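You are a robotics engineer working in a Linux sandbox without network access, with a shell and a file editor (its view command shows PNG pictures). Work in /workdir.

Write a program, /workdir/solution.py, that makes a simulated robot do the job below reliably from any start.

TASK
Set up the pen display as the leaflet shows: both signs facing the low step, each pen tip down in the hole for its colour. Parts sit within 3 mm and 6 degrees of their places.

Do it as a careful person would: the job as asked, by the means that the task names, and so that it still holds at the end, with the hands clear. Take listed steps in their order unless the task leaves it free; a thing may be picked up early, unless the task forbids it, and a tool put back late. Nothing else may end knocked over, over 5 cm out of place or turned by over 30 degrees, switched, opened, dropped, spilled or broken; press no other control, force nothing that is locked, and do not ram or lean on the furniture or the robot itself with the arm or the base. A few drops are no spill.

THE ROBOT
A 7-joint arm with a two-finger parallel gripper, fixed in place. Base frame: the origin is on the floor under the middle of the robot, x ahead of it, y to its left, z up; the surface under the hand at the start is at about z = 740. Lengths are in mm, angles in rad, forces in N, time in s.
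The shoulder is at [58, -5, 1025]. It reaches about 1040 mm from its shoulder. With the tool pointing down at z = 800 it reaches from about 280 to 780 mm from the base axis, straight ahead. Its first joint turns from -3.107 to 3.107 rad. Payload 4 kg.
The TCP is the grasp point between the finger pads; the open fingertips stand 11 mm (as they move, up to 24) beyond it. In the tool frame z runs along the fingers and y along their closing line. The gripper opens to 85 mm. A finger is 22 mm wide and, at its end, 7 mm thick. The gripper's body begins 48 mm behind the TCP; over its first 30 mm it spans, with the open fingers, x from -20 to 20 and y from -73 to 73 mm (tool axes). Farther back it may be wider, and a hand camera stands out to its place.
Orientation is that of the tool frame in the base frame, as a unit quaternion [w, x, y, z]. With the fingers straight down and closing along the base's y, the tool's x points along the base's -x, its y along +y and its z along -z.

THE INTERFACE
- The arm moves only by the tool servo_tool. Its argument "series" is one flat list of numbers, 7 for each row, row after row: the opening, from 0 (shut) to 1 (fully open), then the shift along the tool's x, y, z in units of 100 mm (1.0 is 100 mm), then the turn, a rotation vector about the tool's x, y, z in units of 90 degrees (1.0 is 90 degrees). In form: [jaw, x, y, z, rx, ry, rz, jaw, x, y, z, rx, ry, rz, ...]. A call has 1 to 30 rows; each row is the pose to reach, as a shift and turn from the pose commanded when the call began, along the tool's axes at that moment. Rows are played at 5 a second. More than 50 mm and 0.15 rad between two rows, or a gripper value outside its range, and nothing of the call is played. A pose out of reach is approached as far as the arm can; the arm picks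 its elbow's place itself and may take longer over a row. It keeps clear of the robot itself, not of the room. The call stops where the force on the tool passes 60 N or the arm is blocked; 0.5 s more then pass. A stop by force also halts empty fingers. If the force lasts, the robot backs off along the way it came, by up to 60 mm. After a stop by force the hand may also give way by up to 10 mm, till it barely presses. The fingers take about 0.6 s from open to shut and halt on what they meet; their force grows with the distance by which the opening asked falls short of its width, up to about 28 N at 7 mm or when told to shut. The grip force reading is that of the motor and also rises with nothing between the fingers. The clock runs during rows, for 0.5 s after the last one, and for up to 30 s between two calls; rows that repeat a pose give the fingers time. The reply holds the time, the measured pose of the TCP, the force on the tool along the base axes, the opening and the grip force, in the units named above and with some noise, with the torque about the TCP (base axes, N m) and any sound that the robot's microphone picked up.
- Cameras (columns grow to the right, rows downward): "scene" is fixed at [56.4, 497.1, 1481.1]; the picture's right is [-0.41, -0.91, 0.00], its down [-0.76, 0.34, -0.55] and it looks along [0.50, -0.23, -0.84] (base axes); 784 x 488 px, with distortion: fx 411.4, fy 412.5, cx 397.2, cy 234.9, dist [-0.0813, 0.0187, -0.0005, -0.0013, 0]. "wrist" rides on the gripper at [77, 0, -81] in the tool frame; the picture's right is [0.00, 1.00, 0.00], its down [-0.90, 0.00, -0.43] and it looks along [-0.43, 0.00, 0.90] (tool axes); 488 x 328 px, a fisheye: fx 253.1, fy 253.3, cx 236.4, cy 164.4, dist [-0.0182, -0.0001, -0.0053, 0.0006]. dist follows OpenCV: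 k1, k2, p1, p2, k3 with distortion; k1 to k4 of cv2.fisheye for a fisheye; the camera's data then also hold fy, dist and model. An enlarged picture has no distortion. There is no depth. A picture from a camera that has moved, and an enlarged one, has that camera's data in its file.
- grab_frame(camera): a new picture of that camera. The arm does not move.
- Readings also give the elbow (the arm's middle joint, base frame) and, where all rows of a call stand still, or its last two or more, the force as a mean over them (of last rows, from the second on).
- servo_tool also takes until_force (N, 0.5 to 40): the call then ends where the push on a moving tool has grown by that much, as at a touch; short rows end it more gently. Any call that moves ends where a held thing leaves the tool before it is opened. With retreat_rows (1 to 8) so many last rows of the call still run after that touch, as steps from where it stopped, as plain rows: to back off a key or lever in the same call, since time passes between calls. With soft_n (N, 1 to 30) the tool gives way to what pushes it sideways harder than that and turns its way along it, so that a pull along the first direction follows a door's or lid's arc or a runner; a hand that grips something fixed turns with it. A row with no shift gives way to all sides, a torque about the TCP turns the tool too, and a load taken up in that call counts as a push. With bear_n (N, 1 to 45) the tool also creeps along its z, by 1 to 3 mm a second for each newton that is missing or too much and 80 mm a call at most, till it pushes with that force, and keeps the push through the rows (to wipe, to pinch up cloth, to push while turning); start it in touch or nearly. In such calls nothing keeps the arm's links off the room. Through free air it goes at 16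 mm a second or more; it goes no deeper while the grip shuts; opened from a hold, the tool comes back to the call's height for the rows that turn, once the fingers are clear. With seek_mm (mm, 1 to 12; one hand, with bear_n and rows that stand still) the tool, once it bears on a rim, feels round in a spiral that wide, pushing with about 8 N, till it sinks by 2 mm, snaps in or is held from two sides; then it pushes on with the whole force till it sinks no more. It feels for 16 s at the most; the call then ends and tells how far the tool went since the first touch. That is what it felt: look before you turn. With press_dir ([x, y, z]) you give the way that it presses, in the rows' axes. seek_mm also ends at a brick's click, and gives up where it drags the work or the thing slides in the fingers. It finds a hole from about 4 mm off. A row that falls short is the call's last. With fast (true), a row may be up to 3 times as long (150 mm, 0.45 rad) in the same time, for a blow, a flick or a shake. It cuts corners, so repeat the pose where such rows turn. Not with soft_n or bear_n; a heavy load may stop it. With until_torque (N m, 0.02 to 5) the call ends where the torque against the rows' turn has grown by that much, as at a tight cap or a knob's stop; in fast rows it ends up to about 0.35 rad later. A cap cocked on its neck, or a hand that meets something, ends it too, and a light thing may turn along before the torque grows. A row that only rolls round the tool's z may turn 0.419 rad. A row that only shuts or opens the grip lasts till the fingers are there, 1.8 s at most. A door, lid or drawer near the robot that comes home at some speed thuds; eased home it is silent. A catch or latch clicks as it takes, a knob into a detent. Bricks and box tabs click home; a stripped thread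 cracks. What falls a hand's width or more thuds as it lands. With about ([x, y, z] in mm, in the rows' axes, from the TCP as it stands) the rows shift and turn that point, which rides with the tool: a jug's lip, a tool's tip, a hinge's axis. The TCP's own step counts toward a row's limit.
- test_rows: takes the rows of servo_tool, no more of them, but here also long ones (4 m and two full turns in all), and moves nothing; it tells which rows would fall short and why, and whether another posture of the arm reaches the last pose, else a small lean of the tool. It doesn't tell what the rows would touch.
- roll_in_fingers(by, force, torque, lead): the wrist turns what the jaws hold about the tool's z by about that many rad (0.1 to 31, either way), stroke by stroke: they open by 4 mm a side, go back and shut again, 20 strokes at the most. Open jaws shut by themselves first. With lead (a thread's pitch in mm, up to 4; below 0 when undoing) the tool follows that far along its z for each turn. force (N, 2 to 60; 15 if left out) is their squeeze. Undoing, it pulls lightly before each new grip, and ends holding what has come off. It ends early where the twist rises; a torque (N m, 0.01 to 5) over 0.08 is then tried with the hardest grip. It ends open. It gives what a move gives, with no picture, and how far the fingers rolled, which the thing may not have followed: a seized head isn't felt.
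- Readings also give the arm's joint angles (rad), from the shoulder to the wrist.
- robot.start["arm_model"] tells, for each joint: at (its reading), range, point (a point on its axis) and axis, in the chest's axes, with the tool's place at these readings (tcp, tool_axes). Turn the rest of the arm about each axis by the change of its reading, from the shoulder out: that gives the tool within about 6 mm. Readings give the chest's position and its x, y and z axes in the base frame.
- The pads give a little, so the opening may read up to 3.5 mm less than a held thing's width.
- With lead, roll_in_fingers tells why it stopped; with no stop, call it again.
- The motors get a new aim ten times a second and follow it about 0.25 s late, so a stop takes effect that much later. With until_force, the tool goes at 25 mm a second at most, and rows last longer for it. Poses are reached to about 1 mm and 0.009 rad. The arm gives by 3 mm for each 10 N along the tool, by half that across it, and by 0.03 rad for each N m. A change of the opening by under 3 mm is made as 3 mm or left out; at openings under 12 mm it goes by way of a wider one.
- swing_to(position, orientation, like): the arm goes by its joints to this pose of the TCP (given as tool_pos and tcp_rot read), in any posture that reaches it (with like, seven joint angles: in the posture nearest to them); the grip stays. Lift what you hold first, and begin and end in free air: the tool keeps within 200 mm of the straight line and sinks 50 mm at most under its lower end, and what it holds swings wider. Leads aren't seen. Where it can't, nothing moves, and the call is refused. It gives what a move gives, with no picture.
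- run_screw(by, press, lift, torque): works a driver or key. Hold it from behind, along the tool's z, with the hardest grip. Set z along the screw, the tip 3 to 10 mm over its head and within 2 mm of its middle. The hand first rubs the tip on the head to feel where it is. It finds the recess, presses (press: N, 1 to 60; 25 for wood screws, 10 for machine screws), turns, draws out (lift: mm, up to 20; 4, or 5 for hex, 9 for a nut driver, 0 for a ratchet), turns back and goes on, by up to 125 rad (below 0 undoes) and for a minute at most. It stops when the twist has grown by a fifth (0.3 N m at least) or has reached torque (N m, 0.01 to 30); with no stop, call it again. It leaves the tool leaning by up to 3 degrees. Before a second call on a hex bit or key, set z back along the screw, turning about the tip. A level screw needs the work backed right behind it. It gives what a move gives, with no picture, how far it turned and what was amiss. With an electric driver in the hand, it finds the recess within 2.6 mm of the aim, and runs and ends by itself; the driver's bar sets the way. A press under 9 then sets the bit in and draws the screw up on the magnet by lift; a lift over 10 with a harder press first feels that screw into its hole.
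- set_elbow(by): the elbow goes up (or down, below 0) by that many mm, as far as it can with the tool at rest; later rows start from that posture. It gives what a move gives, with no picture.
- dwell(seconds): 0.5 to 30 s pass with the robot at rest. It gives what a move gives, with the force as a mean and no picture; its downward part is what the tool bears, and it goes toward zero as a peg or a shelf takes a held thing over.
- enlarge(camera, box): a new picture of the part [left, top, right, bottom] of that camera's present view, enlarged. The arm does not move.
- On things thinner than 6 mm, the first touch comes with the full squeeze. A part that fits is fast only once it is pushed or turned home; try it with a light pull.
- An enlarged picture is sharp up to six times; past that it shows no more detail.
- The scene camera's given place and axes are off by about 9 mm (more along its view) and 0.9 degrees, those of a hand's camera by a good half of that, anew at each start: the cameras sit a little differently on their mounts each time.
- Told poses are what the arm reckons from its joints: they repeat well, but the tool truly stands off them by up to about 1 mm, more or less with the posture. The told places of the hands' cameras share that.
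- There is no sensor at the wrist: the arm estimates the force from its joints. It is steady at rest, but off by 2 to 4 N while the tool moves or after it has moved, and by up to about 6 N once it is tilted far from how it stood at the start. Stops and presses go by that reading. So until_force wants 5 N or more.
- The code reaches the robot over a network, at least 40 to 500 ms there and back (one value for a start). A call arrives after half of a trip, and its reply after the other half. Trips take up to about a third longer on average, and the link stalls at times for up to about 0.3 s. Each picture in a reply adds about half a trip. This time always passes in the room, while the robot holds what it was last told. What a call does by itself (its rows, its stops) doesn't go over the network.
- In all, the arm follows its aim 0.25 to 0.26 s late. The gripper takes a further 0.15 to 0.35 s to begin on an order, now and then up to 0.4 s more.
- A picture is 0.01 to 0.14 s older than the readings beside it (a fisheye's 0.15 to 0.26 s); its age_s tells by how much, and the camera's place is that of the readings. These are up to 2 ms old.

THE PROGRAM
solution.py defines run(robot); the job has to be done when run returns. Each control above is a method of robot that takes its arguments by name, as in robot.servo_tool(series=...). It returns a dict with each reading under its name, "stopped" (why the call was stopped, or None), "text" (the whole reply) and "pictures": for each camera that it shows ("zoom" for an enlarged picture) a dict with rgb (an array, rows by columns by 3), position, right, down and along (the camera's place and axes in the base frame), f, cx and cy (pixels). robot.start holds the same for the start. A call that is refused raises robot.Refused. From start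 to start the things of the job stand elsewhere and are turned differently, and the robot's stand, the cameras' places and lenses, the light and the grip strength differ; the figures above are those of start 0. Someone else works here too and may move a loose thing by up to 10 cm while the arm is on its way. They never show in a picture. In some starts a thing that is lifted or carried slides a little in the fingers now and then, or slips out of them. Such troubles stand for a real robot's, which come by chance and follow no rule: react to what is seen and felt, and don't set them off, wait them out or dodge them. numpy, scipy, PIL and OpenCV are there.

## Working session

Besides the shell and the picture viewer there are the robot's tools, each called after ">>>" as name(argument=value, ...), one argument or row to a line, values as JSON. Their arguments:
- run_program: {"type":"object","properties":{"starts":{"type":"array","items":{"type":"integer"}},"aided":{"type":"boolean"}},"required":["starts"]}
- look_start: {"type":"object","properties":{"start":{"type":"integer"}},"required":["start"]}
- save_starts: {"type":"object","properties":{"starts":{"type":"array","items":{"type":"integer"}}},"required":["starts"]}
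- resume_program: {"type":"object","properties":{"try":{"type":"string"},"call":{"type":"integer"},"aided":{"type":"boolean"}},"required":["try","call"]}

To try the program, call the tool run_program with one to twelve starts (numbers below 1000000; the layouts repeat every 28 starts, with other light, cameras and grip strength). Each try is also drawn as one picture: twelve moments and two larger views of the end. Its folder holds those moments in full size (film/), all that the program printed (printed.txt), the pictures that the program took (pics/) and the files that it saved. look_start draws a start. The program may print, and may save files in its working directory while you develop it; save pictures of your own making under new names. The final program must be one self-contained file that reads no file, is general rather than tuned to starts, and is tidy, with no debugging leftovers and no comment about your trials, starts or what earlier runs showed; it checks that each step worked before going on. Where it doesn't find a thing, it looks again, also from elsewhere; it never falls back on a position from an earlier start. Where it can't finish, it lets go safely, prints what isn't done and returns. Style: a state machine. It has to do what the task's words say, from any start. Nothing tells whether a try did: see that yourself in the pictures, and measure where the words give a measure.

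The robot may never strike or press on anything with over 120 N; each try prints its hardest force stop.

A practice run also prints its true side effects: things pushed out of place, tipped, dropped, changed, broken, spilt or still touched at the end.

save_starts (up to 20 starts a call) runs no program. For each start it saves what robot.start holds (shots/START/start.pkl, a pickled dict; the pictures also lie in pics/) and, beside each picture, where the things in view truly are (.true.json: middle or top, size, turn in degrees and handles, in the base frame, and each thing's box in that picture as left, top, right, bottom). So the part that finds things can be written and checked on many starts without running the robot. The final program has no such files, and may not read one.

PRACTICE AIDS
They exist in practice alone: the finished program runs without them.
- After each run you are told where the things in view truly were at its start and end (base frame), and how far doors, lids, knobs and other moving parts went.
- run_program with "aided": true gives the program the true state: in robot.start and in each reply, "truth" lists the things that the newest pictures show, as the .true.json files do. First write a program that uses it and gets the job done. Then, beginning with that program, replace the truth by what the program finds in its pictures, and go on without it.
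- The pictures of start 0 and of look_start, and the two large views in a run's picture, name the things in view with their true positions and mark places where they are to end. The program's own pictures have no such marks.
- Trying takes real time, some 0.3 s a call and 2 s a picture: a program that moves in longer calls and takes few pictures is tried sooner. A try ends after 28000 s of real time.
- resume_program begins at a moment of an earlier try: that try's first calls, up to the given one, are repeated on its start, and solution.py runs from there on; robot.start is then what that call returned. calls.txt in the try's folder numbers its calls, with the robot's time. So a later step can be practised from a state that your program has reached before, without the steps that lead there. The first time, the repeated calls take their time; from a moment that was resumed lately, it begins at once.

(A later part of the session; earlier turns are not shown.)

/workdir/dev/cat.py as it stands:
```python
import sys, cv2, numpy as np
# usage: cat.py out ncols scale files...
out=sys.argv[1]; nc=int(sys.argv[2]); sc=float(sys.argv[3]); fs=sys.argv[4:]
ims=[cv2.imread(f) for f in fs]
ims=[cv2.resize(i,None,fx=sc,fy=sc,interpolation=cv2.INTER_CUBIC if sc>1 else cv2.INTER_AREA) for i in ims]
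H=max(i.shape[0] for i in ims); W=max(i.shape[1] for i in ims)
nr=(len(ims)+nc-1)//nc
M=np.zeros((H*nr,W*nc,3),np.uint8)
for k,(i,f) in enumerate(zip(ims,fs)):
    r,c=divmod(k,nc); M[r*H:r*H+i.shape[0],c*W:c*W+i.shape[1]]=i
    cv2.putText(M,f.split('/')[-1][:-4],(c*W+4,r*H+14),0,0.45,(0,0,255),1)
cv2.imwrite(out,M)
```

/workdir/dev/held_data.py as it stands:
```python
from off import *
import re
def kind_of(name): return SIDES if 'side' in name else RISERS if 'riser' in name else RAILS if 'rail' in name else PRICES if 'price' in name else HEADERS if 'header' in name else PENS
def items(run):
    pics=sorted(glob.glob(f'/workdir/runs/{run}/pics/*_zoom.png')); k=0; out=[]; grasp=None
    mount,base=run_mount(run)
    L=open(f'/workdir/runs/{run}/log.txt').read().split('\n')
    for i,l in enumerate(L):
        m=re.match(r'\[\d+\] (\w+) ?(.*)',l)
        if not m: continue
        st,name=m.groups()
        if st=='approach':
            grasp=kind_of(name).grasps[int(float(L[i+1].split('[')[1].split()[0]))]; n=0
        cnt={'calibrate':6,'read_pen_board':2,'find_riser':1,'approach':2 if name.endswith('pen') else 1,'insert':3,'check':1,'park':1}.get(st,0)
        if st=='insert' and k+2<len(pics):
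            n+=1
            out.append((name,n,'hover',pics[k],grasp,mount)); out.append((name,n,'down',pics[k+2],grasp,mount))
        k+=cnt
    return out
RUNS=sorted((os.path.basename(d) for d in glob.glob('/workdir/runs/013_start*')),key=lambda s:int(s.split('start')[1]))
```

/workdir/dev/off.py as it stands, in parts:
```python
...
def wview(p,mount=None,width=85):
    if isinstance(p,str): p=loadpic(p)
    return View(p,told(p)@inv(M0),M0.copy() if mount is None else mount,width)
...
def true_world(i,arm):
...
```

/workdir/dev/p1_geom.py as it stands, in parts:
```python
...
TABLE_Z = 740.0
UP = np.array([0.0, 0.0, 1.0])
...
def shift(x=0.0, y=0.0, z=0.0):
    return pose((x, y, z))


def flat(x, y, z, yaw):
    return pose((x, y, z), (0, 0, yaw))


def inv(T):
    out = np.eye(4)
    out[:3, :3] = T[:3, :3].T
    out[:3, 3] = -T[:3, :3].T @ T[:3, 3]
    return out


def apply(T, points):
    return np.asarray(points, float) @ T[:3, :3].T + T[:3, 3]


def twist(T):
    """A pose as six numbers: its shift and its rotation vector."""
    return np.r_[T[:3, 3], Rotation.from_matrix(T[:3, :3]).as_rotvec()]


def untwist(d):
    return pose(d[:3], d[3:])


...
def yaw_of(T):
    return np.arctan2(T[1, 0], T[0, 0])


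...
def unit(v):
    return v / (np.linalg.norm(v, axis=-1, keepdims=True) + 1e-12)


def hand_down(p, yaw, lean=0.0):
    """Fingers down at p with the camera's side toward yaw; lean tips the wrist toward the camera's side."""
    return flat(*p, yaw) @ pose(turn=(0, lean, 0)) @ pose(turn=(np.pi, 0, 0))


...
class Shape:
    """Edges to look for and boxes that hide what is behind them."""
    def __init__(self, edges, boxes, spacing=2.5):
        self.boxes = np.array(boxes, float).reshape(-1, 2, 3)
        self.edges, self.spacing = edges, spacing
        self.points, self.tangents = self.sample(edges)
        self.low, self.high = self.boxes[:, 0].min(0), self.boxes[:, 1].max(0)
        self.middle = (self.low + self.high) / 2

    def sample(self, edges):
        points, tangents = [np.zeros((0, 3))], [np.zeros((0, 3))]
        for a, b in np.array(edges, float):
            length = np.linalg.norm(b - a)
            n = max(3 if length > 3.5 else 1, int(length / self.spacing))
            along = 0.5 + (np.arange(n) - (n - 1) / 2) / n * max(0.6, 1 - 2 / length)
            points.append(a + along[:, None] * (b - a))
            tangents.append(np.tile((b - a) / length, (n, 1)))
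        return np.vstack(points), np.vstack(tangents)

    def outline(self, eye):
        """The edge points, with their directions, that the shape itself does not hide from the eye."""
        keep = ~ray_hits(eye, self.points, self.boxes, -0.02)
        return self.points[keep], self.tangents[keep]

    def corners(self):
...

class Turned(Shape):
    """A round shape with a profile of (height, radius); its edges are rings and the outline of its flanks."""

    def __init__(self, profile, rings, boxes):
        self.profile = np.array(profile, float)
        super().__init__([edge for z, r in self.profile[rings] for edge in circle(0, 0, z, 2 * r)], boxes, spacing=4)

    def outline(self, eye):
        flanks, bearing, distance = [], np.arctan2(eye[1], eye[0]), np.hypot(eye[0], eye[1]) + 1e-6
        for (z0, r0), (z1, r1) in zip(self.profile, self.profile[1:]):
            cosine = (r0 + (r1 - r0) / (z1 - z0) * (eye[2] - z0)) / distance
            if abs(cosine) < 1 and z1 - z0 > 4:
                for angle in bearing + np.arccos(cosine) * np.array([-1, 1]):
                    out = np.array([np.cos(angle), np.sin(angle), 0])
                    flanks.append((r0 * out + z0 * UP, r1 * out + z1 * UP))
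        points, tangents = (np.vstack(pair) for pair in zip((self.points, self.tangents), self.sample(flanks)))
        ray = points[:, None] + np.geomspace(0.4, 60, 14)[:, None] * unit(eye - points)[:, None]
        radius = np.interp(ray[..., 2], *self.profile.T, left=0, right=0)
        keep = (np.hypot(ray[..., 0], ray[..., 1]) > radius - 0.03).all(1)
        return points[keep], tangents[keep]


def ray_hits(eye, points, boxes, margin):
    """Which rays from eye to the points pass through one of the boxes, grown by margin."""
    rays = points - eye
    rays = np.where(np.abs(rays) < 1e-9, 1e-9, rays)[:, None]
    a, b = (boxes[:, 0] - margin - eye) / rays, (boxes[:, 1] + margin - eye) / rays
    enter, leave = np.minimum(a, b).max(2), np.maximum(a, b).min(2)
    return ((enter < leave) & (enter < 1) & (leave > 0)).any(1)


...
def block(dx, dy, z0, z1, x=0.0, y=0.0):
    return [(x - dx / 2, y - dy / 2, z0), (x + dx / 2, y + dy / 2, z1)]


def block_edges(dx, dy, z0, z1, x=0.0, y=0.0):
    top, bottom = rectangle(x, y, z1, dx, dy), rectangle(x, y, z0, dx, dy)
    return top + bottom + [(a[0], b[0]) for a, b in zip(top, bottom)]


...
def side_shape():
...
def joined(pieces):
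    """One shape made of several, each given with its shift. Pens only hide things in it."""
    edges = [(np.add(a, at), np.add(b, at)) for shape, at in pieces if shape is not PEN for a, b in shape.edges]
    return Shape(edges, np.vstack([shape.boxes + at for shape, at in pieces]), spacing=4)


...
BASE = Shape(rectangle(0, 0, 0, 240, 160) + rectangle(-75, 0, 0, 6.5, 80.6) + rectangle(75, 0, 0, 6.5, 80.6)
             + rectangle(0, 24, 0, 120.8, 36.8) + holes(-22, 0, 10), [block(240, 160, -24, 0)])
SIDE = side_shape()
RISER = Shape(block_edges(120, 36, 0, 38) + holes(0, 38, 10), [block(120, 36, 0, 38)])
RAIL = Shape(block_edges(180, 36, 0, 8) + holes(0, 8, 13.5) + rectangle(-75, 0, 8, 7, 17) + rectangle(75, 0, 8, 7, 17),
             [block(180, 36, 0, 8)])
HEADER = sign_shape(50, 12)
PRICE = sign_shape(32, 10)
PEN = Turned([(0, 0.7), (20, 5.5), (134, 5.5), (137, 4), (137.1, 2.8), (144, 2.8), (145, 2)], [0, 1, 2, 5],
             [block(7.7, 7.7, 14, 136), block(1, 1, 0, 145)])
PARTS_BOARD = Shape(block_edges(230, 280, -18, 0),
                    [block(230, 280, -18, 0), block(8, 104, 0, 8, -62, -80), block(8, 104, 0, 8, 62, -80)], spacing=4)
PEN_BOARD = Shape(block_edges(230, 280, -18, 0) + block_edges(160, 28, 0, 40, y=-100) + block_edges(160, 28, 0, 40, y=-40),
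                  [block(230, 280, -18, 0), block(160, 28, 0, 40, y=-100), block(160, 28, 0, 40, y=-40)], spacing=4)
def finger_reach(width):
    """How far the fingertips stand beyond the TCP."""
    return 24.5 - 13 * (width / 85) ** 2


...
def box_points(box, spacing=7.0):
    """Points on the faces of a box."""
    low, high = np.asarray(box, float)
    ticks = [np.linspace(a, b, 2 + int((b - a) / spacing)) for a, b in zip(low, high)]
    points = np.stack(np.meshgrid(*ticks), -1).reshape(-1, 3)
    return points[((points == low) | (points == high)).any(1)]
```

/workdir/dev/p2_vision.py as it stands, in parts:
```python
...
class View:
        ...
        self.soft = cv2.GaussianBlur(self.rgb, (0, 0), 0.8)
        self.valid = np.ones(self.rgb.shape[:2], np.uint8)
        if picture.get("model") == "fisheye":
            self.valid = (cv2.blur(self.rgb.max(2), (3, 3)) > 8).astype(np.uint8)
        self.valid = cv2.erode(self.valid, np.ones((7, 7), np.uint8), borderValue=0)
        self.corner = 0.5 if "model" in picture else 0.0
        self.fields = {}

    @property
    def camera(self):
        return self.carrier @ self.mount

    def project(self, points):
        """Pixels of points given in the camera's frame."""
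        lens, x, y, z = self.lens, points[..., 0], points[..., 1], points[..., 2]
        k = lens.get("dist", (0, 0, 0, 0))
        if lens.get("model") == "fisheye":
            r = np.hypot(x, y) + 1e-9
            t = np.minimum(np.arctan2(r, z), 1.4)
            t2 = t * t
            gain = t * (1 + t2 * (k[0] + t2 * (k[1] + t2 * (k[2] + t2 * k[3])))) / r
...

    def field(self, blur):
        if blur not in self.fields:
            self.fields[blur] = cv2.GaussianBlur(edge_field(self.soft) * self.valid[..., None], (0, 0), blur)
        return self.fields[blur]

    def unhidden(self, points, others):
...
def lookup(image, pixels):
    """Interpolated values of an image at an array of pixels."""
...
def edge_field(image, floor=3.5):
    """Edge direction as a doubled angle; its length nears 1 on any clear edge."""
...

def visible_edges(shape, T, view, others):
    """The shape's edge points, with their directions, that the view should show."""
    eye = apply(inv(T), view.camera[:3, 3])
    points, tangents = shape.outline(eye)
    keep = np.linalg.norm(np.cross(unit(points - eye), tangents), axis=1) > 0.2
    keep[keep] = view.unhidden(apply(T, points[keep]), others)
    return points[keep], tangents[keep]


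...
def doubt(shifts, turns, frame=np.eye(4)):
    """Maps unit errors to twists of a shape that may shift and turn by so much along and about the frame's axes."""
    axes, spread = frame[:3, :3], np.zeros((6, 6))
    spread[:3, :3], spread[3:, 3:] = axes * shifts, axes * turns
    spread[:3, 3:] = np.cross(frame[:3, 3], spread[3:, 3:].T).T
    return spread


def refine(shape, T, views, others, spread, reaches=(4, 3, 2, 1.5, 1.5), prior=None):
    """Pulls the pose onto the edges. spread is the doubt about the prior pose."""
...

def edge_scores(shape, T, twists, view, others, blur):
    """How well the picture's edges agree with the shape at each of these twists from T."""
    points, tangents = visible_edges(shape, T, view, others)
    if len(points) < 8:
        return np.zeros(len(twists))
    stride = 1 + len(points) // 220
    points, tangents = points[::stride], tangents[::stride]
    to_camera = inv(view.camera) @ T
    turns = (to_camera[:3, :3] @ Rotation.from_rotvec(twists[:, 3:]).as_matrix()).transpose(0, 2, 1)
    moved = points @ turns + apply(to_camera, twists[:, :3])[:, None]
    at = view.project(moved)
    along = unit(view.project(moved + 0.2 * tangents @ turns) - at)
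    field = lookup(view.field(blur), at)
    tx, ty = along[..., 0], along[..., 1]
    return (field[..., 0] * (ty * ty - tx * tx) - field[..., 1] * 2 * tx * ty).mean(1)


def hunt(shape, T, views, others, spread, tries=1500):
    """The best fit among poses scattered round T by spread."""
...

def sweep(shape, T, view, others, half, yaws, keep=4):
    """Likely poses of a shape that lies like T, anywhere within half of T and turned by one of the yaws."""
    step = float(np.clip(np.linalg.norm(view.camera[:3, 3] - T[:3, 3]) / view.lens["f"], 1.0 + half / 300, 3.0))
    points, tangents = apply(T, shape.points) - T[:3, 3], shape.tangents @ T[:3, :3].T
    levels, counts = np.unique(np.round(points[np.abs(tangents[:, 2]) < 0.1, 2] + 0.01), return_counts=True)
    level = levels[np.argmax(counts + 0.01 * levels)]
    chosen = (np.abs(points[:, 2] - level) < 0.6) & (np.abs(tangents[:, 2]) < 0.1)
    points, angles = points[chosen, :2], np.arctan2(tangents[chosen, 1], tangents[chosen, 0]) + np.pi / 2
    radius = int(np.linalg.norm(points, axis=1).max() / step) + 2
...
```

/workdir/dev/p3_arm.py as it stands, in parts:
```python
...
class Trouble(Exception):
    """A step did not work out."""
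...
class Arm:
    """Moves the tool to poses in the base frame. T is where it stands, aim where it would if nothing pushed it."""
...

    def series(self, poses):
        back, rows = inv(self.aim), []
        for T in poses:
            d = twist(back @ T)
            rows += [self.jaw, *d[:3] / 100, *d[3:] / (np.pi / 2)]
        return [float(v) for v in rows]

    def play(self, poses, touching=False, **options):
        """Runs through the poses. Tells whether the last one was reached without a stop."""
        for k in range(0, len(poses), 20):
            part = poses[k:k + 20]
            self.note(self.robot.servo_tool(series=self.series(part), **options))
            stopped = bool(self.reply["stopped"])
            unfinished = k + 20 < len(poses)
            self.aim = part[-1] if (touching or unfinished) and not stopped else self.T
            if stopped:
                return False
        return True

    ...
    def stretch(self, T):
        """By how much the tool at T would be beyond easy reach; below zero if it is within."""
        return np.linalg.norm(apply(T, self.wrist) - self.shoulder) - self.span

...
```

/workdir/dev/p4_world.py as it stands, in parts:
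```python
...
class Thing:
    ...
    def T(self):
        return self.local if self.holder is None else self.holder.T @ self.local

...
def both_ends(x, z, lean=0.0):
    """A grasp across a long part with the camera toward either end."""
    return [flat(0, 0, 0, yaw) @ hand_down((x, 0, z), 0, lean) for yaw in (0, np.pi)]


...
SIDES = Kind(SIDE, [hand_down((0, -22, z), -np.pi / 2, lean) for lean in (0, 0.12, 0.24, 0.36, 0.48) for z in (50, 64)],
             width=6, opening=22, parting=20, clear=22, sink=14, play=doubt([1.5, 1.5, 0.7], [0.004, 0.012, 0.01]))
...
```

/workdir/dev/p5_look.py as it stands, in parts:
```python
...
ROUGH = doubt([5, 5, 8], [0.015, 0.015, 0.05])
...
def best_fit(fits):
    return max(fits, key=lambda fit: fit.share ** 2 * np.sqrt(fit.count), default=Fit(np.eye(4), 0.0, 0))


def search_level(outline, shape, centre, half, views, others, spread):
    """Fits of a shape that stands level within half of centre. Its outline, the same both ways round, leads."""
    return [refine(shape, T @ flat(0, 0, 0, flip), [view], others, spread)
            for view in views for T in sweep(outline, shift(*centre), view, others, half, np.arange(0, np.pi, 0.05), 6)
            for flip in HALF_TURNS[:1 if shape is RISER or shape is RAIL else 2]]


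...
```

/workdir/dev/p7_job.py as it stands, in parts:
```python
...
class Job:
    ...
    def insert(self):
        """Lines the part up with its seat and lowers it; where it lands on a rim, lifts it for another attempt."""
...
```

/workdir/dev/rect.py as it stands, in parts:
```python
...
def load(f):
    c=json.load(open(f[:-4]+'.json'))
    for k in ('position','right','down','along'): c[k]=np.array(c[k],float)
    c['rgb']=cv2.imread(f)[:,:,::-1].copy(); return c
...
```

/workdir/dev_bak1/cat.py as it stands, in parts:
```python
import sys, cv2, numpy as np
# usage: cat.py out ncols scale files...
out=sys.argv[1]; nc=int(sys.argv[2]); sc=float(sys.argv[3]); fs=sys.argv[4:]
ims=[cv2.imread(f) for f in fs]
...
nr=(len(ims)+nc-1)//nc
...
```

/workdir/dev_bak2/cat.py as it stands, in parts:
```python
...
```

View /workdir/dev/a.png

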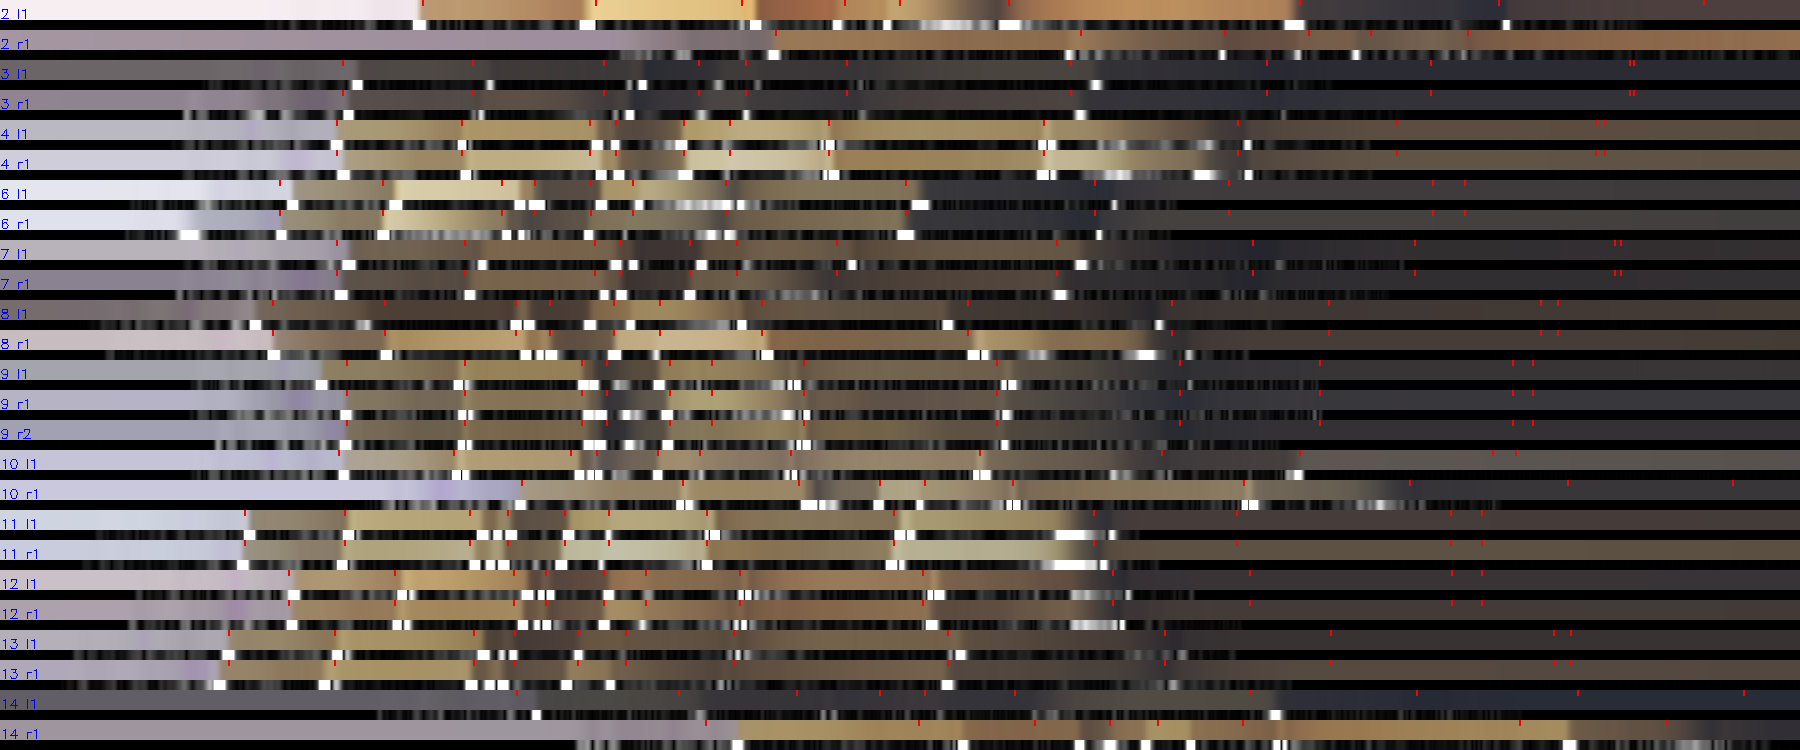

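```bash
cd /workdir/dev && cat > t.py <<'E'
from held_data import *
cross=[e for e in SIDE.edges if abs(e[0][0]-e[1][0])>1]
ST=Shape(cross,SIDE.boxes,spacing=1.2)
def search(shape,T,v,g,sp):
    rng=np.random.default_rng(0)
    u=rng.normal(size=(6000,6))*rng.uniform(0.05,1.0,(6000,1))
    for blur,sc in ((2.5,0.05),(1.5,0.02),(1.5,0)):
        s=edge_scores(shape,T,u@sp.T,v,[],blur); s=s/s.max()-0.08*np.sqrt((u[:,[0,2,4]]**2).sum(1))
        L=u[np.argsort(-s)[:60]]
        u=np.vstack([L,np.repeat(L,25,0)+rng.normal(size=(1500,6))*sc])
    return T@untwist(sp@L[0]),edge_scores(shape,T,np.array([np.zeros(6),sp@L[0]]),v,[],1.5)
for run in RUNS:
    row=[]
    for name,n,ph,f,g,mount in items(run):
        K=kind_of(name)
        if K is not SIDES or n>2: continue
        v=wview(f,mount,K.width); T=v.carrier@inv(g)
        sp=doubt([3,0.001,5],[1e-5,0.08,1e-5],g)
        T2,s=search(ST,T,v,g,sp)
        d=twist(inv(T)@T2@shift(0,0,-14)); 
        row.append(f'{name[:1]}{ph[0]} y{d[1]:5.1f} z{d[2]+14:5.1f} p{d[3]:6.3f} s{s[1]:.2f}')
    print(run[9:].rjust(2),' | '.join(row))
E
python3 t.py
```

```text
 2 lh y -0.2 z  0.7 p 0.008 s0.33 | ld y -0.8 z -0.1 p-0.006 s0.33 | rh y  0.1 z -0.4 p 0.002 s0.26 | rd y -0.6 z -1.3 p-0.014 s0.31
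 3 lh y  0.7 z  1.8 p 0.006 s0.19 | ld y -0.1 z  1.6 p-0.004 s0.13 | rh y  0.1 z  0.2 p-0.002 s0.20 | rd y -0.0 z  0.2 p-0.004 s0.18
 4 lh y -0.5 z  0.6 p-0.004 s0.32 | ld y -0.9 z  0.4 p-0.011 s0.34 | rh y  0.5 z -0.0 p 0.006 s0.33 | rd y  0.4 z  0.0 p 0.005 s0.33
 6 lh y  0.7 z  0.1 p 0.001 s0.35 | ld y  0.5 z  0.1 p-0.002 s0.34 | rh y -0.0 z -0.1 p 0.000 s0.33 | rd y -0.1 z -0.7 p-0.005 s0.35
 7 lh y  0.3 z  0.4 p-0.008 s0.26 | ld y -0.2 z  0.6 p-0.013 s0.24 | rh y  0.1 z -0.7 p-0.006 s0.23 | rd y  0.1 z -1.2 p-0.009 s0.24
 8 lh y -1.5 z -1.4 p-0.012 s0.32 | ld y -1.8 z -1.2 p-0.015 s0.28 | rh y -0.3 z  0.3 p-0.005 s0.39 | rd y -0.4 z  0.1 p-0.007 s0.39
 9 lh y -3.5 z -0.7 p-0.052 s0.30 | ld y -4.4 z -1.7 p-0.071 s0.28 | rh y -0.6 z  0.2 p-0.009 s0.25 | rd y -0.7 z  0.7 p-0.007 s0.24 | rh y -0.5 z -0.0 p-0.010 s0.24 | rd y -0.6 z -0.6 p-0.017 s0.26
10 lh y  0.2 z -1.1 p-0.007 s0.32 | ld y -0.4 z -0.5 p-0.009 s0.35 | rh y -0.4 z -0.0 p-0.005 s0.34 | rd y -1.2 z -1.5 p-0.030 s0.36
11 lh y  0.1 z  0.8 p 0.003 s0.39 | ld y -0.0 z  0.5 p-0.001 s0.36 | rh y -0.3 z -0.3 p-0.003 s0.38 | rd y -0.5 z -0.2 p-0.005 s0.37
12 lh y  0.1 z -0.1 p-0.005 s0.34 | ld y -0.5 z -0.0 p-0.014 s0.36 | rh y -0.2 z -0.4 p-0.009 s0.33 | rd y -0.5 z -0.4 p-0.012 s0.37
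13 lh y -0.6 z  0.1 p-0.012 s0.30 | ld y -0.9 z -0.3 p-0.019 s0.35 | rh y -0.6 z -1.3 p-0.005 s0.32 | rd y -1.5 z -0.3 p-0.017 s0.34
14 lh y  1.0 z  1.4 p 0.004 s0.18 | ld y  0.7 z  1.2 p 0.000 s0.13 | rh y  0.9 z  1.4 p-0.011 s0.34 | rd y  0.3 z  0.6 p-0.024 s0.35
```

```bash
cd /workdir/dev && F=""; for k in 3 7 10 13; do F="$F $(ls ../runs/013_start$k/pics/*_zoom.png | tail -1)"; done; G=""; for k in 3 7 10 13; do G="$G $(ls ../runs/013_start$k/pics/*_zoom.png | sed -n 7p)"; done; python3 cat.py a.png 4 0.8 $F $G
```

```text
(no output)
```

View /workdir/dev/a.png

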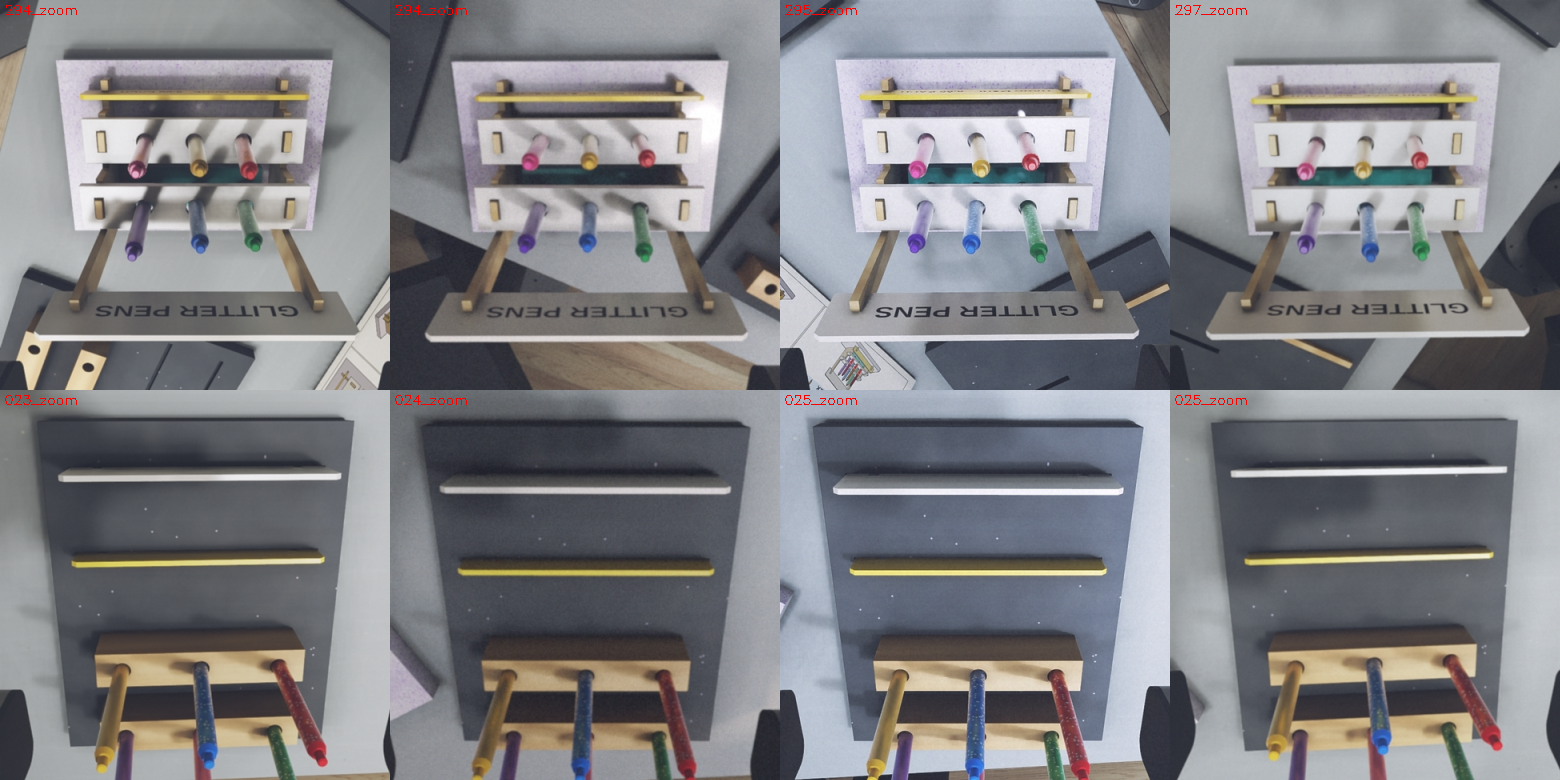

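```bash
cd /workdir/dev && python3 plan_test.py; cat > t.py <<'E'
from off import *
class R: pass
r=R(); r.start=pickle.load(open('/workdir/shots/1/start.pkl','rb'))
A=Arm(r); W=true_world(1,A)
print(A.shoulder,A.wrist,A.span); print(twist(W.base.T),twist(W.pen_board.T))
h=W.signs[1]
for x in (10,35,60,80):
  for lean in (0,0.3,-0.3,0.6,-0.6,0.8,-0.8):
    for k,g in enumerate(both_ends(x,50,lean)):
        s=[A.stretch(shift(0,0,16)@W.pen_board.T@shift(0,y,-8)@g) for y in (105,40)]+[A.stretch(shift(0,0,34)@W.base.T@h.seat@g)]
        if s[0]<10 or max(s[1:])<10: print(x,lean,k,np.round(s))
E
python3 t.py
```

```text
1 10 ['left side [ 0.   0.  15.  26.2 -1.7]', 'right side [  2.    0.   25.2  25.1 -25.5]', 'header sign [ 3.   0.  16.5 30.  24.1]', 'header sign carry gap 8 st 24', 'green pen [ 1.   3.1 11.3  3.  -2.4]', 'red pen [ 1.   3.1 11.3 17.  -1.6]']
2 13 ['left side [ 2.   0.  15.  25.1 -6. ]', 'right side [ 6.   0.  24.  23.9 -2.2]']
10 8 ['right side [  2.    0.   25.2  25.1 -10.2]']
13 8 ['header sign [ 9.   0.  15.8 30.  -5.9]']
14 7 ['left side [  2.    0.   15.   25.1 -16.3]', 'right side [ 4.   0.  24.4 24.3 -5.9]']
15 9 ['right side [  4.    0.   24.4  24.3 -20. ]']
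23 10 ['header sign [  3.    0.   16.5  30.  -11.7]']
[  59.8    0.  1024.8] [   0.     0.  -309.5] 725.1369908082225
[508.   450.   764.    -0.    -0.    -2.67] [690.741 237.97  758.      0.      0.     -0.733]
10 0 0 [ 55.  -4. -47.]
10 0 1 [ 47. -12. -29.]
10 0.6 1 [ -9. -72. 112.]
10 -0.6 0 [ -5. -68.  93.]
10 0.8 1 [-17. -81. 146.]
10 -0.8 0 [-14. -79. 127.]
35 0 0 [ 65.   8. -69.]
35 0 1 [ 37. -22.  -7.]
35 0.3 1 [  8. -55.  70.]
35 -0.3 0 [ 28. -32.   7.]
35 0.6 1 [-13. -77. 135.]
35 -0.6 0 [  1. -62.  69.]
35 0.8 1 [-19. -84. 170.]
35 -0.8 0 [-10. -74. 103.]
60 0.3 1 [  2. -61.  93.]
60 -0.3 0 [ 37. -23. -16.]
60 -0.3 1 [ 62.   4. -72.]
60 0.6 1 [-16. -80. 159.]
60 -0.6 0 [  7. -55.  46.]
60 0.8 1 [-21. -85. 194.]
60 -0.8 0 [ -6. -69.  79.]
80 0.3 1 [ -2. -66. 112.]
80 -0.3 0 [ 44. -15. -34.]
80 -0.3 1 [ 54.  -5. -54.]
80 0.6 1 [-17. -82. 178.]
80 0.8 1 [-21. -86. 214.]
80 -0.8 0 [ -1. -64.  60.]
```

```bash
cd /workdir/dev && cat > t.py <<'E'
from held_data import *
run='013_start2'
pics=sorted(glob.glob(f'/workdir/runs/{run}/pics/*_zoom.png'))[:6]
v0=wview(f'/workdir/runs/{run}/pics/000_wrist.png')
fit=best_fit(search_level(BASE,BASE,(400,250,764),500,[v0],[],ROUGH)); print(twist(fit.T),fit.share,fit.count)
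B=flat(*fit.T[:2,3],np.clip(fit.T[2,3],762.5,765.5),yaw_of(fit.T))
for f in pics:
    v=wview(f); r=hunt(BASE,B,[v],[],ROUGH); print(twist(r.T),round(r.share,2),r.count)
E
python3 t.py; for f in ../runs/013_start*/log.txt; do grep "holder" $f | awk '{print $(NF-1)}' | sort | head -2 | tr '\n' ' '; done; echo; for f in ../runs/013_start*/log.txt; do grep -A4 "approach" $f | grep "  part" | awk '{print $(NF-1)}' | sort | head -2 | tr '\n' ' '; done; echo;  for f in ../runs/013_start*/log.txt; do grep -B1 "  check" $f | grep "  part" | awk '{print $(NF-1)}' | sort | head -2 | tr '\n' ' '; done; nproc
```

```text
[318.83  450.895 773.123   0.002  -0.022   2.316] 0.9940119760479041 332
[319.472 446.564 773.583   0.015  -0.001   2.325] 1.0 631
[332.112 459.379 765.329   0.017   0.015   2.321] 0.56 351
[326.462 453.123 773.433  -0.006   0.005   2.325] 0.62 390
[326.8   455.625 774.057  -0.008   0.006   2.325] 0.64 394
[326.648 453.251 774.674  -0.008  -0.009   2.324] 0.62 389
[321.591 445.462 774.064   0.016  -0.002   2.325] 0.99 625
0.77 0.85 0.78 0.78 0.83 0.83 0.77 0.84 0.85 0.93 0.88 0.88 0.8 0.8 0.76 0.76 0.78 0.8 0.7 0.78 0.75 0.79 0.67 0.83 
0.96 0.98 0.93 0.96 0.94 0.95 0.94 0.95 0.33 0.33 0.33 0.42 0.75 0.75 0.93 0.95 0.86 0.89 0.94 0.94 0.66 0.67 0.92 0.93 
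0.86 0.86 0.81 0.85 0.82 0.85 0.87 0.87 0.85 0.94 0.81 0.84 0.74 0.77 0.88 0.9 0.76 0.77 0.74 0.81 0.81 0.83 0.83 0.86 2
```

```bash
cd /workdir/dev && python3 - <<'E'
import re
s=open('p1_geom.py').read()
# pens: plain solid, seen by colour
a=s.index('class Turned(Shape)'); b=s.index('def ray_hits')
s=s[:a]+s[b:]
s=s.replace('''        self.edges, self.spacing = edges, spacing
        self.points, self.tangents = self.sample(edges)
        self.low, self.high = self.boxes[:, 0].min(0), self.boxes[:, 1].max(0)
        self.middle = (self.low + self.high) / 2

    def sample(self, edges):
        points, tangents = [np.zeros((0, 3))], [np.zeros((0, 3))]
        for a, b in np.array(edges, float):
            length = np.linalg.norm(b - a)
            n = max(3 if length > 3.5 else 1, int(length / self.spacing))
            along = 0.5 + (np.arange(n) - (n - 1) / 2) / n * max(0.6, 1 - 2 / length)
            points.append(a + along[:, None] * (b - a))
            tangents.append(np.tile((b - a) / length, (n, 1)))
        return np.vstack(points), np.vstack(tangents)

    def outline(self, eye):
        """The edge points, with their directions, that the shape itself does not hide from the eye."""
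        keep = ~ray_hits(eye, self.points, self.boxes, -0.02)
        return self.points[keep], self.tangents[keep]
''','''        self.low, self.high = self.boxes[:, 0].min(0), self.boxes[:, 1].max(0)
        self.middle = (self.low + self.high) / 2
        self.edges, points, tangents = edges, [], []
        for a, b in np.array(edges, float):
            length = np.linalg.norm(b - a)
            n = max(3 if length > 3.5 else 1, int(length / spacing))
            along = 0.5 + (np.arange(n) - (n - 1) / 2) / n * max(0.6, 1 - 2 / length)
            points.append(a + along[:, None] * (b - a))
            tangents.append(np.tile((b - a) / length, (n, 1)))
        self.points, self.tangents = np.vstack(points), np.vstack(tangents)
''')
a=s.index('PEN = Turned'); b=s.index('PARTS_BOARD =')
s=s[:a]+'''PEN = Shape(block_edges(11, 11, 0, 145), [block(7.7, 7.7, 14, 136), block(1, 1, 0, 145)])
PEN_PROFILE = np.array([(0, 0.7), (20, 5.5), (134, 5.5), (137, 4), (137.1, 2.8), (145, 2.5)])
'''+s[b:]
s=s.replace('SIDE = side_shape()\n','SIDE = side_shape()\nSIDE_STEPS = Shape([(a, b) for a, b in SIDE.edges if a[0] != b[0]], SIDE.boxes, spacing=1.2)\n')
s=s.replace('''def hand_down(''','''def apart(A, B):
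    """The distance and the angle between two poses."""
    d = twist(inv(A) @ B)
    return np.linalg.norm(d[:3]), np.linalg.norm(d[3:])


def hand_down(''')
open('p1_geom.py','w').write(s)

s=open('p2_vision.py').read()
s=s.replace('''    points, tangents = shape.outline(eye)
    keep = np.linalg.norm(np.cross(unit(points - eye), tangents), axis=1) > 0.2
''','''    points, tangents = shape.points, shape.tangents
    keep = np.linalg.norm(np.cross(unit(points - eye), tangents), axis=1) > 0.2
    keep &= ~ray_hits(eye, points, shape.boxes, -0.02)
''')
s=s.replace('''    def field(self, blur):
        if blur not in self.fields:
            self.fields[blur] = cv2.GaussianBlur(edge_field(self.soft) * self.valid[..., None], (0, 0), blur)
        return self.fields[blur]
''','''    def field(self, blur, hue=None):
        """The picture's edges, or its likeness to a hue, blurred."""
        if (blur, hue) not in self.fields:
            sharp = edge_field(self.soft) * self.valid[..., None] if hue is None else likeness(self.soft, hue) * self.valid
            self.fields[blur, hue] = cv2.GaussianBlur(sharp, (0, 0), blur)
        return self.fields[blur, hue]
''')
s=s.replace('''def visible_edges(''','''def likeness(rgb, hue):
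    """How well each colour agrees with a hue, from 0 to 1."""
    hues, saturation, value = cv2.cvtColor(rgb.reshape(-1, 1, 3) / 255, cv2.COLOR_RGB2HSV)[:, 0].T
    gap = (hues - hue + 180) % 360 - 180
    return (np.exp(-(gap / 20) ** 2) * np.clip(saturation / 0.2 - 0.5, 0, 1) * (value > 0.1)).reshape(rgb.shape[:-1])


def visible_edges(''')
a=s.index('def edge_scores'); b=s.index('def sweep')
s=s[:a]+'''def scattered(view, T, twists, points):
    """The pixels of a shape's points at each of these twists from T."""
    to_camera = inv(view.camera) @ T
    turns = (to_camera[:3, :3] @ Rotation.from_rotvec(twists[:, 3:]).as_matrix()).transpose(0, 2, 1)
    return view.project(points @ turns + apply(to_camera, twists[:, :3])[:, None])


def edge_scores(shape, T, twists, view, others, blur):
    """How well the picture's edges agree with the shape at each of these twists from T."""
    points, tangents = visible_edges(shape, T, view, others)
    if len(points) < 8:
        return np.zeros(len(twists))
    stride = 1 + len(points) // 220
    points, tangents = points[::stride], tangents[::stride]
    at = scattered(view, T, twists, points)
    along = unit(scattered(view, T, twists, points + 0.2 * tangents) - at)
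    field = lookup(view.field(blur), at)
    tx, ty = along[..., 0], along[..., 1]
    return (field[..., 0] * (ty * ty - tx * tx) - field[..., 1] * 2 * tx * ty).mean(1)


def best_twists(score, spread, tries, caution=0.0):
    """Twists within the spread, best first by score(twists, blur). caution weighs against the larger ones."""
    rng, free = np.random.default_rng(0), spread.shape[1]
    cloud = rng.normal(size=(tries, free)) * rng.uniform(0.05, 1.3, (tries, 1))
    for blur, scatter in ((3.0, 0.2), (2.0, 0.07), (1.4, 0.025), (1.4, 0.0)):
        merit = score(cloud @ spread.T, blur)
        leaders = cloud[np.argsort(caution * abs(merit.max()) * np.linalg.norm(cloud, axis=1) - merit)[:40]]
        cloud = np.vstack([leaders, np.repeat(leaders, 15, 0) + rng.normal(size=(600, free)) * scatter])
    return leaders @ spread.T


def hunt(shape, T, views, others, spread, tries=1500):
    """The best fit among poses scattered round T by spread."""
    leaders = best_twists(lambda twists, blur: sum(edge_scores(shape, T, twists, view, others, blur) for view in views),
                          spread, tries)
    fits = [refine(shape, T @ untwist(d), views, others, spread, prior=T) for d in (np.zeros(6), leaders[0], leaders[20])]
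    return max(fits, key=lambda fit: fit.share * np.sqrt(fit.count))


'''+s[b:]
open('p2_vision.py','w').write(s)

s=open('p3_arm.py').read()
s=s.replace('''            self.aim = part[-1] if (touching or unfinished) and not stopped else self.T
''','''            self.aim = part[-1] if (touching or unfinished) and not stopped else self.T
            if self.jaw == 0 and not self.holding:
                raise Trouble("the fingers are empty")
''')
s=s.replace('''    def series(self, poses):''','''    @property
    def holding(self):
        return self.jaw == 0 and self.width > 1.5

    def series(self, poses):''')
open('p3_arm.py','w').write(s)
E
cat > p4_world.py <<'E'


# ---------------------------------------------------------------- the things on the table

class Thing:
    """Something with a shape. Its pose is local, in the frame of the holder that it rests on, if it has one."""

    def __init__(self, name, shape):
        self.name, self.shape, self.holder, self.local = name, shape, None, None

    @property
    def known(self):
        return self.local is not None and (self.holder is None or self.holder.known)

    @property
    def T(self):
        return self.local if self.holder is None else self.holder.T @ self.local

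    @property
    def centre(self):
        return apply(self.T, self.shape.middle)

    def set(self, T):
        self.local = T if self.holder is None else inv(self.holder.T) @ T


class Holder(Thing):
    """The base or a board: it lies level on the table, with its top at this height."""

    def __init__(self, name, shape, outline, height):
        super().__init__(name, shape)
        self.outline, self.height = outline, height

    def set(self, T):
        self.local = flat(T[0, 3], T[1, 3], np.clip(T[2, 3], self.height - 1.5, self.height + 1.5), yaw_of(T))


class Seat:
    """A place for a part on a holder.

    Heights count from the seated part: it first touches at sink and is surely in below caught. The hand aims
    for drop, with the part's top tipped toward the front by tilt."""

    def __init__(self, holder, at, sink, caught, drop=-1.5, tilt=0.0):
        self.holder, self.local = holder, shift(*at)
        self.sink, self.caught, self.drop, self.tilt = sink, caught, drop, tilt

    @property
    def T(self):
        return self.holder.T @ self.local


class Part(Thing):
    """A piece of the display. seat is its place on the base; place is the seat that it now sits in, if any."""

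    def __init__(self, name, kind, place, seat, hue=None):
        super().__init__(name, kind.shape)
        self.kind, self.seat, self.hue = kind, seat, hue
        self.place, self.troubles = None, 0
        if place:
            self.sit(place, place.local)

    @property
    def done(self):
        return self.place is self.seat

    def sit(self, place, local):
        self.place, self.holder, self.local = place, place.holder, local

    def rest_on(self, holder, T):
        self.place, self.holder = None, holder
        self.set(T)

    def lose(self):
        self.place = self.holder = self.local = None


class Grasp:
    """The tool's pose in the part's frame, the part's width there and the gaps for taking it and for letting go."""

    def __init__(self, T, widths, cost=0.0):
        self.T, self.cost = T, cost
        self.width, self.opening, self.parting = widths


class Kind:
    """How a sort of part is handled.

    play is the doubt about it in its seat; spins are the turns about its upright axis that leave it the same;
    lies are the turns from upright to the ways it can lie on the table; droop is the room left under it in the
    hand, in case it slides."""

    def __init__(self, shape, grasps, play, spins, lies, droop):
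        self.shape, self.play, self.spins, self.lies, self.droop = shape, play, spins, lies, droop
        self.grasps = sorted(grasps, key=lambda grasp: grasp.cost)
        self.points = np.vstack([box_points(box) for box in shape.boxes])


def both_ends(x, z, widths, lean=0.0, cost=0.0):
    """Grasps across a long part with the camera toward either end."""
    return [Grasp(flat(0, 0, 0, yaw) @ hand_down((x, 0, z), 0, lean), widths, cost) for yaw in HALF_TURNS]


def sign_grasps(z, widths):
    return [grasp for x in (10, 35, 60) for lean in (0, 0.2, -0.2, 0.4, -0.4, 0.6, -0.6)
            for grasp in both_ends(x, z, widths, lean, x / 20 + 5 * abs(lean))]


def lying_grasps(at, widths, yaws, lean=1.0):
    """Grasps on a part that lies down, by the fingers' corners and slanted, so that the hand can stand it up."""
    grasps = []
    for yaw in yaws:
        for depth in (11, 8, 6, 5, 4, 3, 2, 1, 0):
            for camera, sign in ((0, 1), (np.pi, -1)):
                corner = hand_down((-depth, 0, 0), camera, sign * lean) @ shift(11 * sign, 0, -finger_reach(widths[0]))
                grasps.append(Grasp(flat(*at, yaw) @ corner @ shift(), widths, 12 - 0.4 * depth - sign))
    return grasps


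HALF_TURNS, QUARTER_TURNS = np.arange(2) * np.pi, np.arange(4) * np.pi / 2
UPRIGHT, FACE_UP, FACE_DOWN = (0, 0, 0), (0, -np.pi / 2, 0), (0, np.pi / 2, 0)
SIGN_PLAY = doubt([1.5, 1.5, 0.7], [0.03, 0.003, 0.008])

SIDES = Kind(SIDE, [Grasp(hand_down((0, -22, z), -np.pi / 2, lean), (6, 22, 20), 10 * lean + (z - 50) / 23)
                    for lean in (0, 0.12, 0.24, 0.36, 0.48) for z in (50, 64)]
             + lying_grasps((0, 57, 108), (22, 36, 32), HALF_TURNS),
             doubt([1.5, 1.5, 0.7], [0.004, 0.012, 0.01]), [0], [FACE_UP, FACE_DOWN], 6)
RISERS = Kind(RISER, both_ends(-8, 42, (36, 52, 44)), doubt([2, 2, 1], [0.01, 0.01, 0.02]), HALF_TURNS, [UPRIGHT], 6)
RAILS = Kind(RAIL, both_ends(-6, 19, (36, 46, 44)), doubt([2, 2, 0.7], [0.005, 0.005, 0.02]), HALF_TURNS, [UPRIGHT], 6)
PRICES = Kind(PRICE, sign_grasps(45.5, (4, 20, 8)), SIGN_PLAY, [0], [], 6)
HEADERS = Kind(HEADER, sign_grasps(50, (4, 20, 18)), SIGN_PLAY, [0], [], 10)
PENS = Kind(PEN, [Grasp(hand_down((0, 0, 134), yaw), (11, 28, 19)) for yaw in QUARTER_TURNS]
            + lying_grasps((0, 0, 92), (11, 26, 19), [0]),
            doubt([1, 1, 1], [0.02, 0.02, 1e-4], shift(0, 0, 40)), QUARTER_TURNS, [FACE_UP], 20)

RISER_HUE = 182

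# The leaflet's pens, back row first, with their hue in degrees and their seats.
PEN_SEATS = [("green", 135, (-40, 24, 25.5)), ("blue", 215, (0, 24, 25.5)), ("purple", 270, (40, 24, 25.5)),
             ("red", 355, (-40, -22, -6.5)), ("gold", 42, (0, -22, -6.5)), ("pink", 328, (40, -22, -6.5))]


class World:
    """What is known of the table's things. The parts are listed in the leaflet's order."""

    def __init__(self, hand):
        self.hand = hand
        base = self.base = Holder("base", BASE, BASE, TABLE_Z + 24)
        parts_board = self.parts_board = Holder("parts board", PARTS_BOARD, PARTS_BOARD, TABLE_Z + 18)
        pen_board = self.pen_board = Holder("pen board", PEN_BOARD, PARTS_BOARD, TABLE_Z + 18)
        self.holders = [base, pen_board, parts_board]
        side_slots = [Seat(parts_board, (x, 55, 0), 14, 4) for x in (0, -75)]
        rail_rests = [Seat(parts_board, (0, y, 8), 2, 4) for y in (-109, -52)]
        sign_slots = [Seat(pen_board, (0, y, -8), 8, 5.5) for y in (40, 105)]
        sockets = [Seat(pen_board, (x, y, 0), 40, 25, drop=2) for y in (-100, -40) for x in (-60, 0, 60)]
        self.rests = {SIDES: side_slots, RISERS: [], RAILS: rail_rests, PRICES: sign_slots, HEADERS: sign_slots,
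                      PENS: sockets}
        self.riser = Part("riser", RISERS, None, Seat(base, (0, 24, -6), 6, 2.5), RISER_HUE)
        self.signs = [Part("price sign", PRICES, sign_slots[0], Seat(base, (0, -54, 4), 22, 10.5, drop=4, tilt=0.07)),
                      Part("header sign", HEADERS, sign_slots[1], Seat(base, (0, 57, 164), 26, 9.5))]
        self.pens = [Part(f"{colour} pen", PENS, socket, Seat(base, at, 63, 45, drop=2), hue)
                     for (colour, hue, at), socket in zip(PEN_SEATS, sockets)]
        self.parts = [Part("left side", SIDES, side_slots[0], Seat(base, (-75, 0, 0), 14, 4)),
                      Part("right side", SIDES, side_slots[1], Seat(base, (75, 0, 0), 14, 4)),
                      self.riser,
                      Part("low rail", RAILS, rail_rests[0], Seat(base, (0, -22, 48), 12, 4)),
                      Part("high rail", RAILS, rail_rests[1], Seat(base, (0, 24, 80), 12, 4)),
                      *self.signs, *self.pens]

    def free(self, seats):
        return [seat for seat in seats if all(part.place is not seat for part in self.parts)]

    def dressed(self, holder):
        """The holder with the parts in its seats as one shape, and what else may hide it."""
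        load = [part for part in self.parts if part.holder is holder and part.place]
        shape = joined([(holder.shape, (0, 0, 0))] + [(part.shape, part.place.local[:3, 3]) for part in load])
        return shape, self.solids(holder, *load)

    def standing(self, *left_out):
        return [t for t in self.holders + self.parts if t.known and t not in left_out and t.holder is not self.hand]

    def solids(self, *left_out):
        """What may hide edges in a picture."""
        things = [t for t in self.holders + self.parts if t.known and t not in left_out]
        return [(t.shape.boxes, t.T, -0.3 if t in self.holders else 2.2 if t.shape is PEN else 0.6) for t in things]

    def gap(self, points, *left_out):
        """The least distance of the points from the table and the things on it, up to 30; below zero inside of one."""
        least = min(30.0, points[:, 2].min() - TABLE_Z)
        for thing in self.standing(*left_out):
            local = apply(inv(thing.T), points)
            local = local[((local > thing.shape.low - 30) & (local < thing.shape.high + 30)).all(1)]
            if len(local):
                boxes = thing.shape.boxes
                outside = np.maximum(boxes[:, 0] - local[:, None], local[:, None] - boxes[:, 1]).max(2)
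                least = min(least, outside.min() - 1.6 * (thing.shape is PEN))
        return least

    def lift_to_free(self, part, T):
        """How far the part must rise from T to be free of what it sits in or on."""
        points = apply(T, part.kind.points)
        return 5 + next((h for h in range(6, 76, 2) if self.gap(points + h * UP, part) > 1.5), 76)

    def lift_needed(self, points, margin=25.0):
        """How far the points must rise to pass over everything."""
        lift = TABLE_Z + 75 - points[:, 2].min()
        for thing in self.standing():
            level = flat(*thing.T[:3, 3], yaw_of(thing.T))
            local = apply(inv(level), points)
            corners = apply(inv(level) @ thing.T, thing.shape.corners()).reshape(-1, 8, 3)
            for low, high in zip(corners.min(1), corners.max(1)):
                over = ((local[:, :2] > low[:2] - margin) & (local[:, :2] < high[:2] + margin)).all(1)
                if over.any():
                    lift = max(lift, high[2] + 18 - local[over, 2].min())
        return lift
E
python3 - <<'E'
import sys; sys.path.insert(0,'/workdir/dev')
exec(open('/workdir/dev/p1_geom.py').read())
np.set_printoptions(precision=2,suppress=True)
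for camera,sign in ((0,1),(np.pi,-1)):
    H=hand_down((0,0,0),camera,sign*1.0)
    print(H[:3,:3].T, [apply(H,(x,0,24)) for x in (-11,11)], apply(H,(77,0,-81)))
E
```

```text
[[ 0.54  0.   -0.84]
 [ 0.   -1.    0.  ]
 [-0.84 -0.   -0.54]] [array([-26.14,  -0.  ,  -3.71]), array([-14.25,  -0.  , -22.22])] [109.76   0.   -21.03]
[[-0.54  0.    0.84]
 [ 0.    1.    0.  ]
 [-0.84  0.   -0.54]] [array([-14.25,   0.  , -22.22]), array([-26.14,   0.  ,  -3.71])] [ 26.56  -0.   108.56]
```

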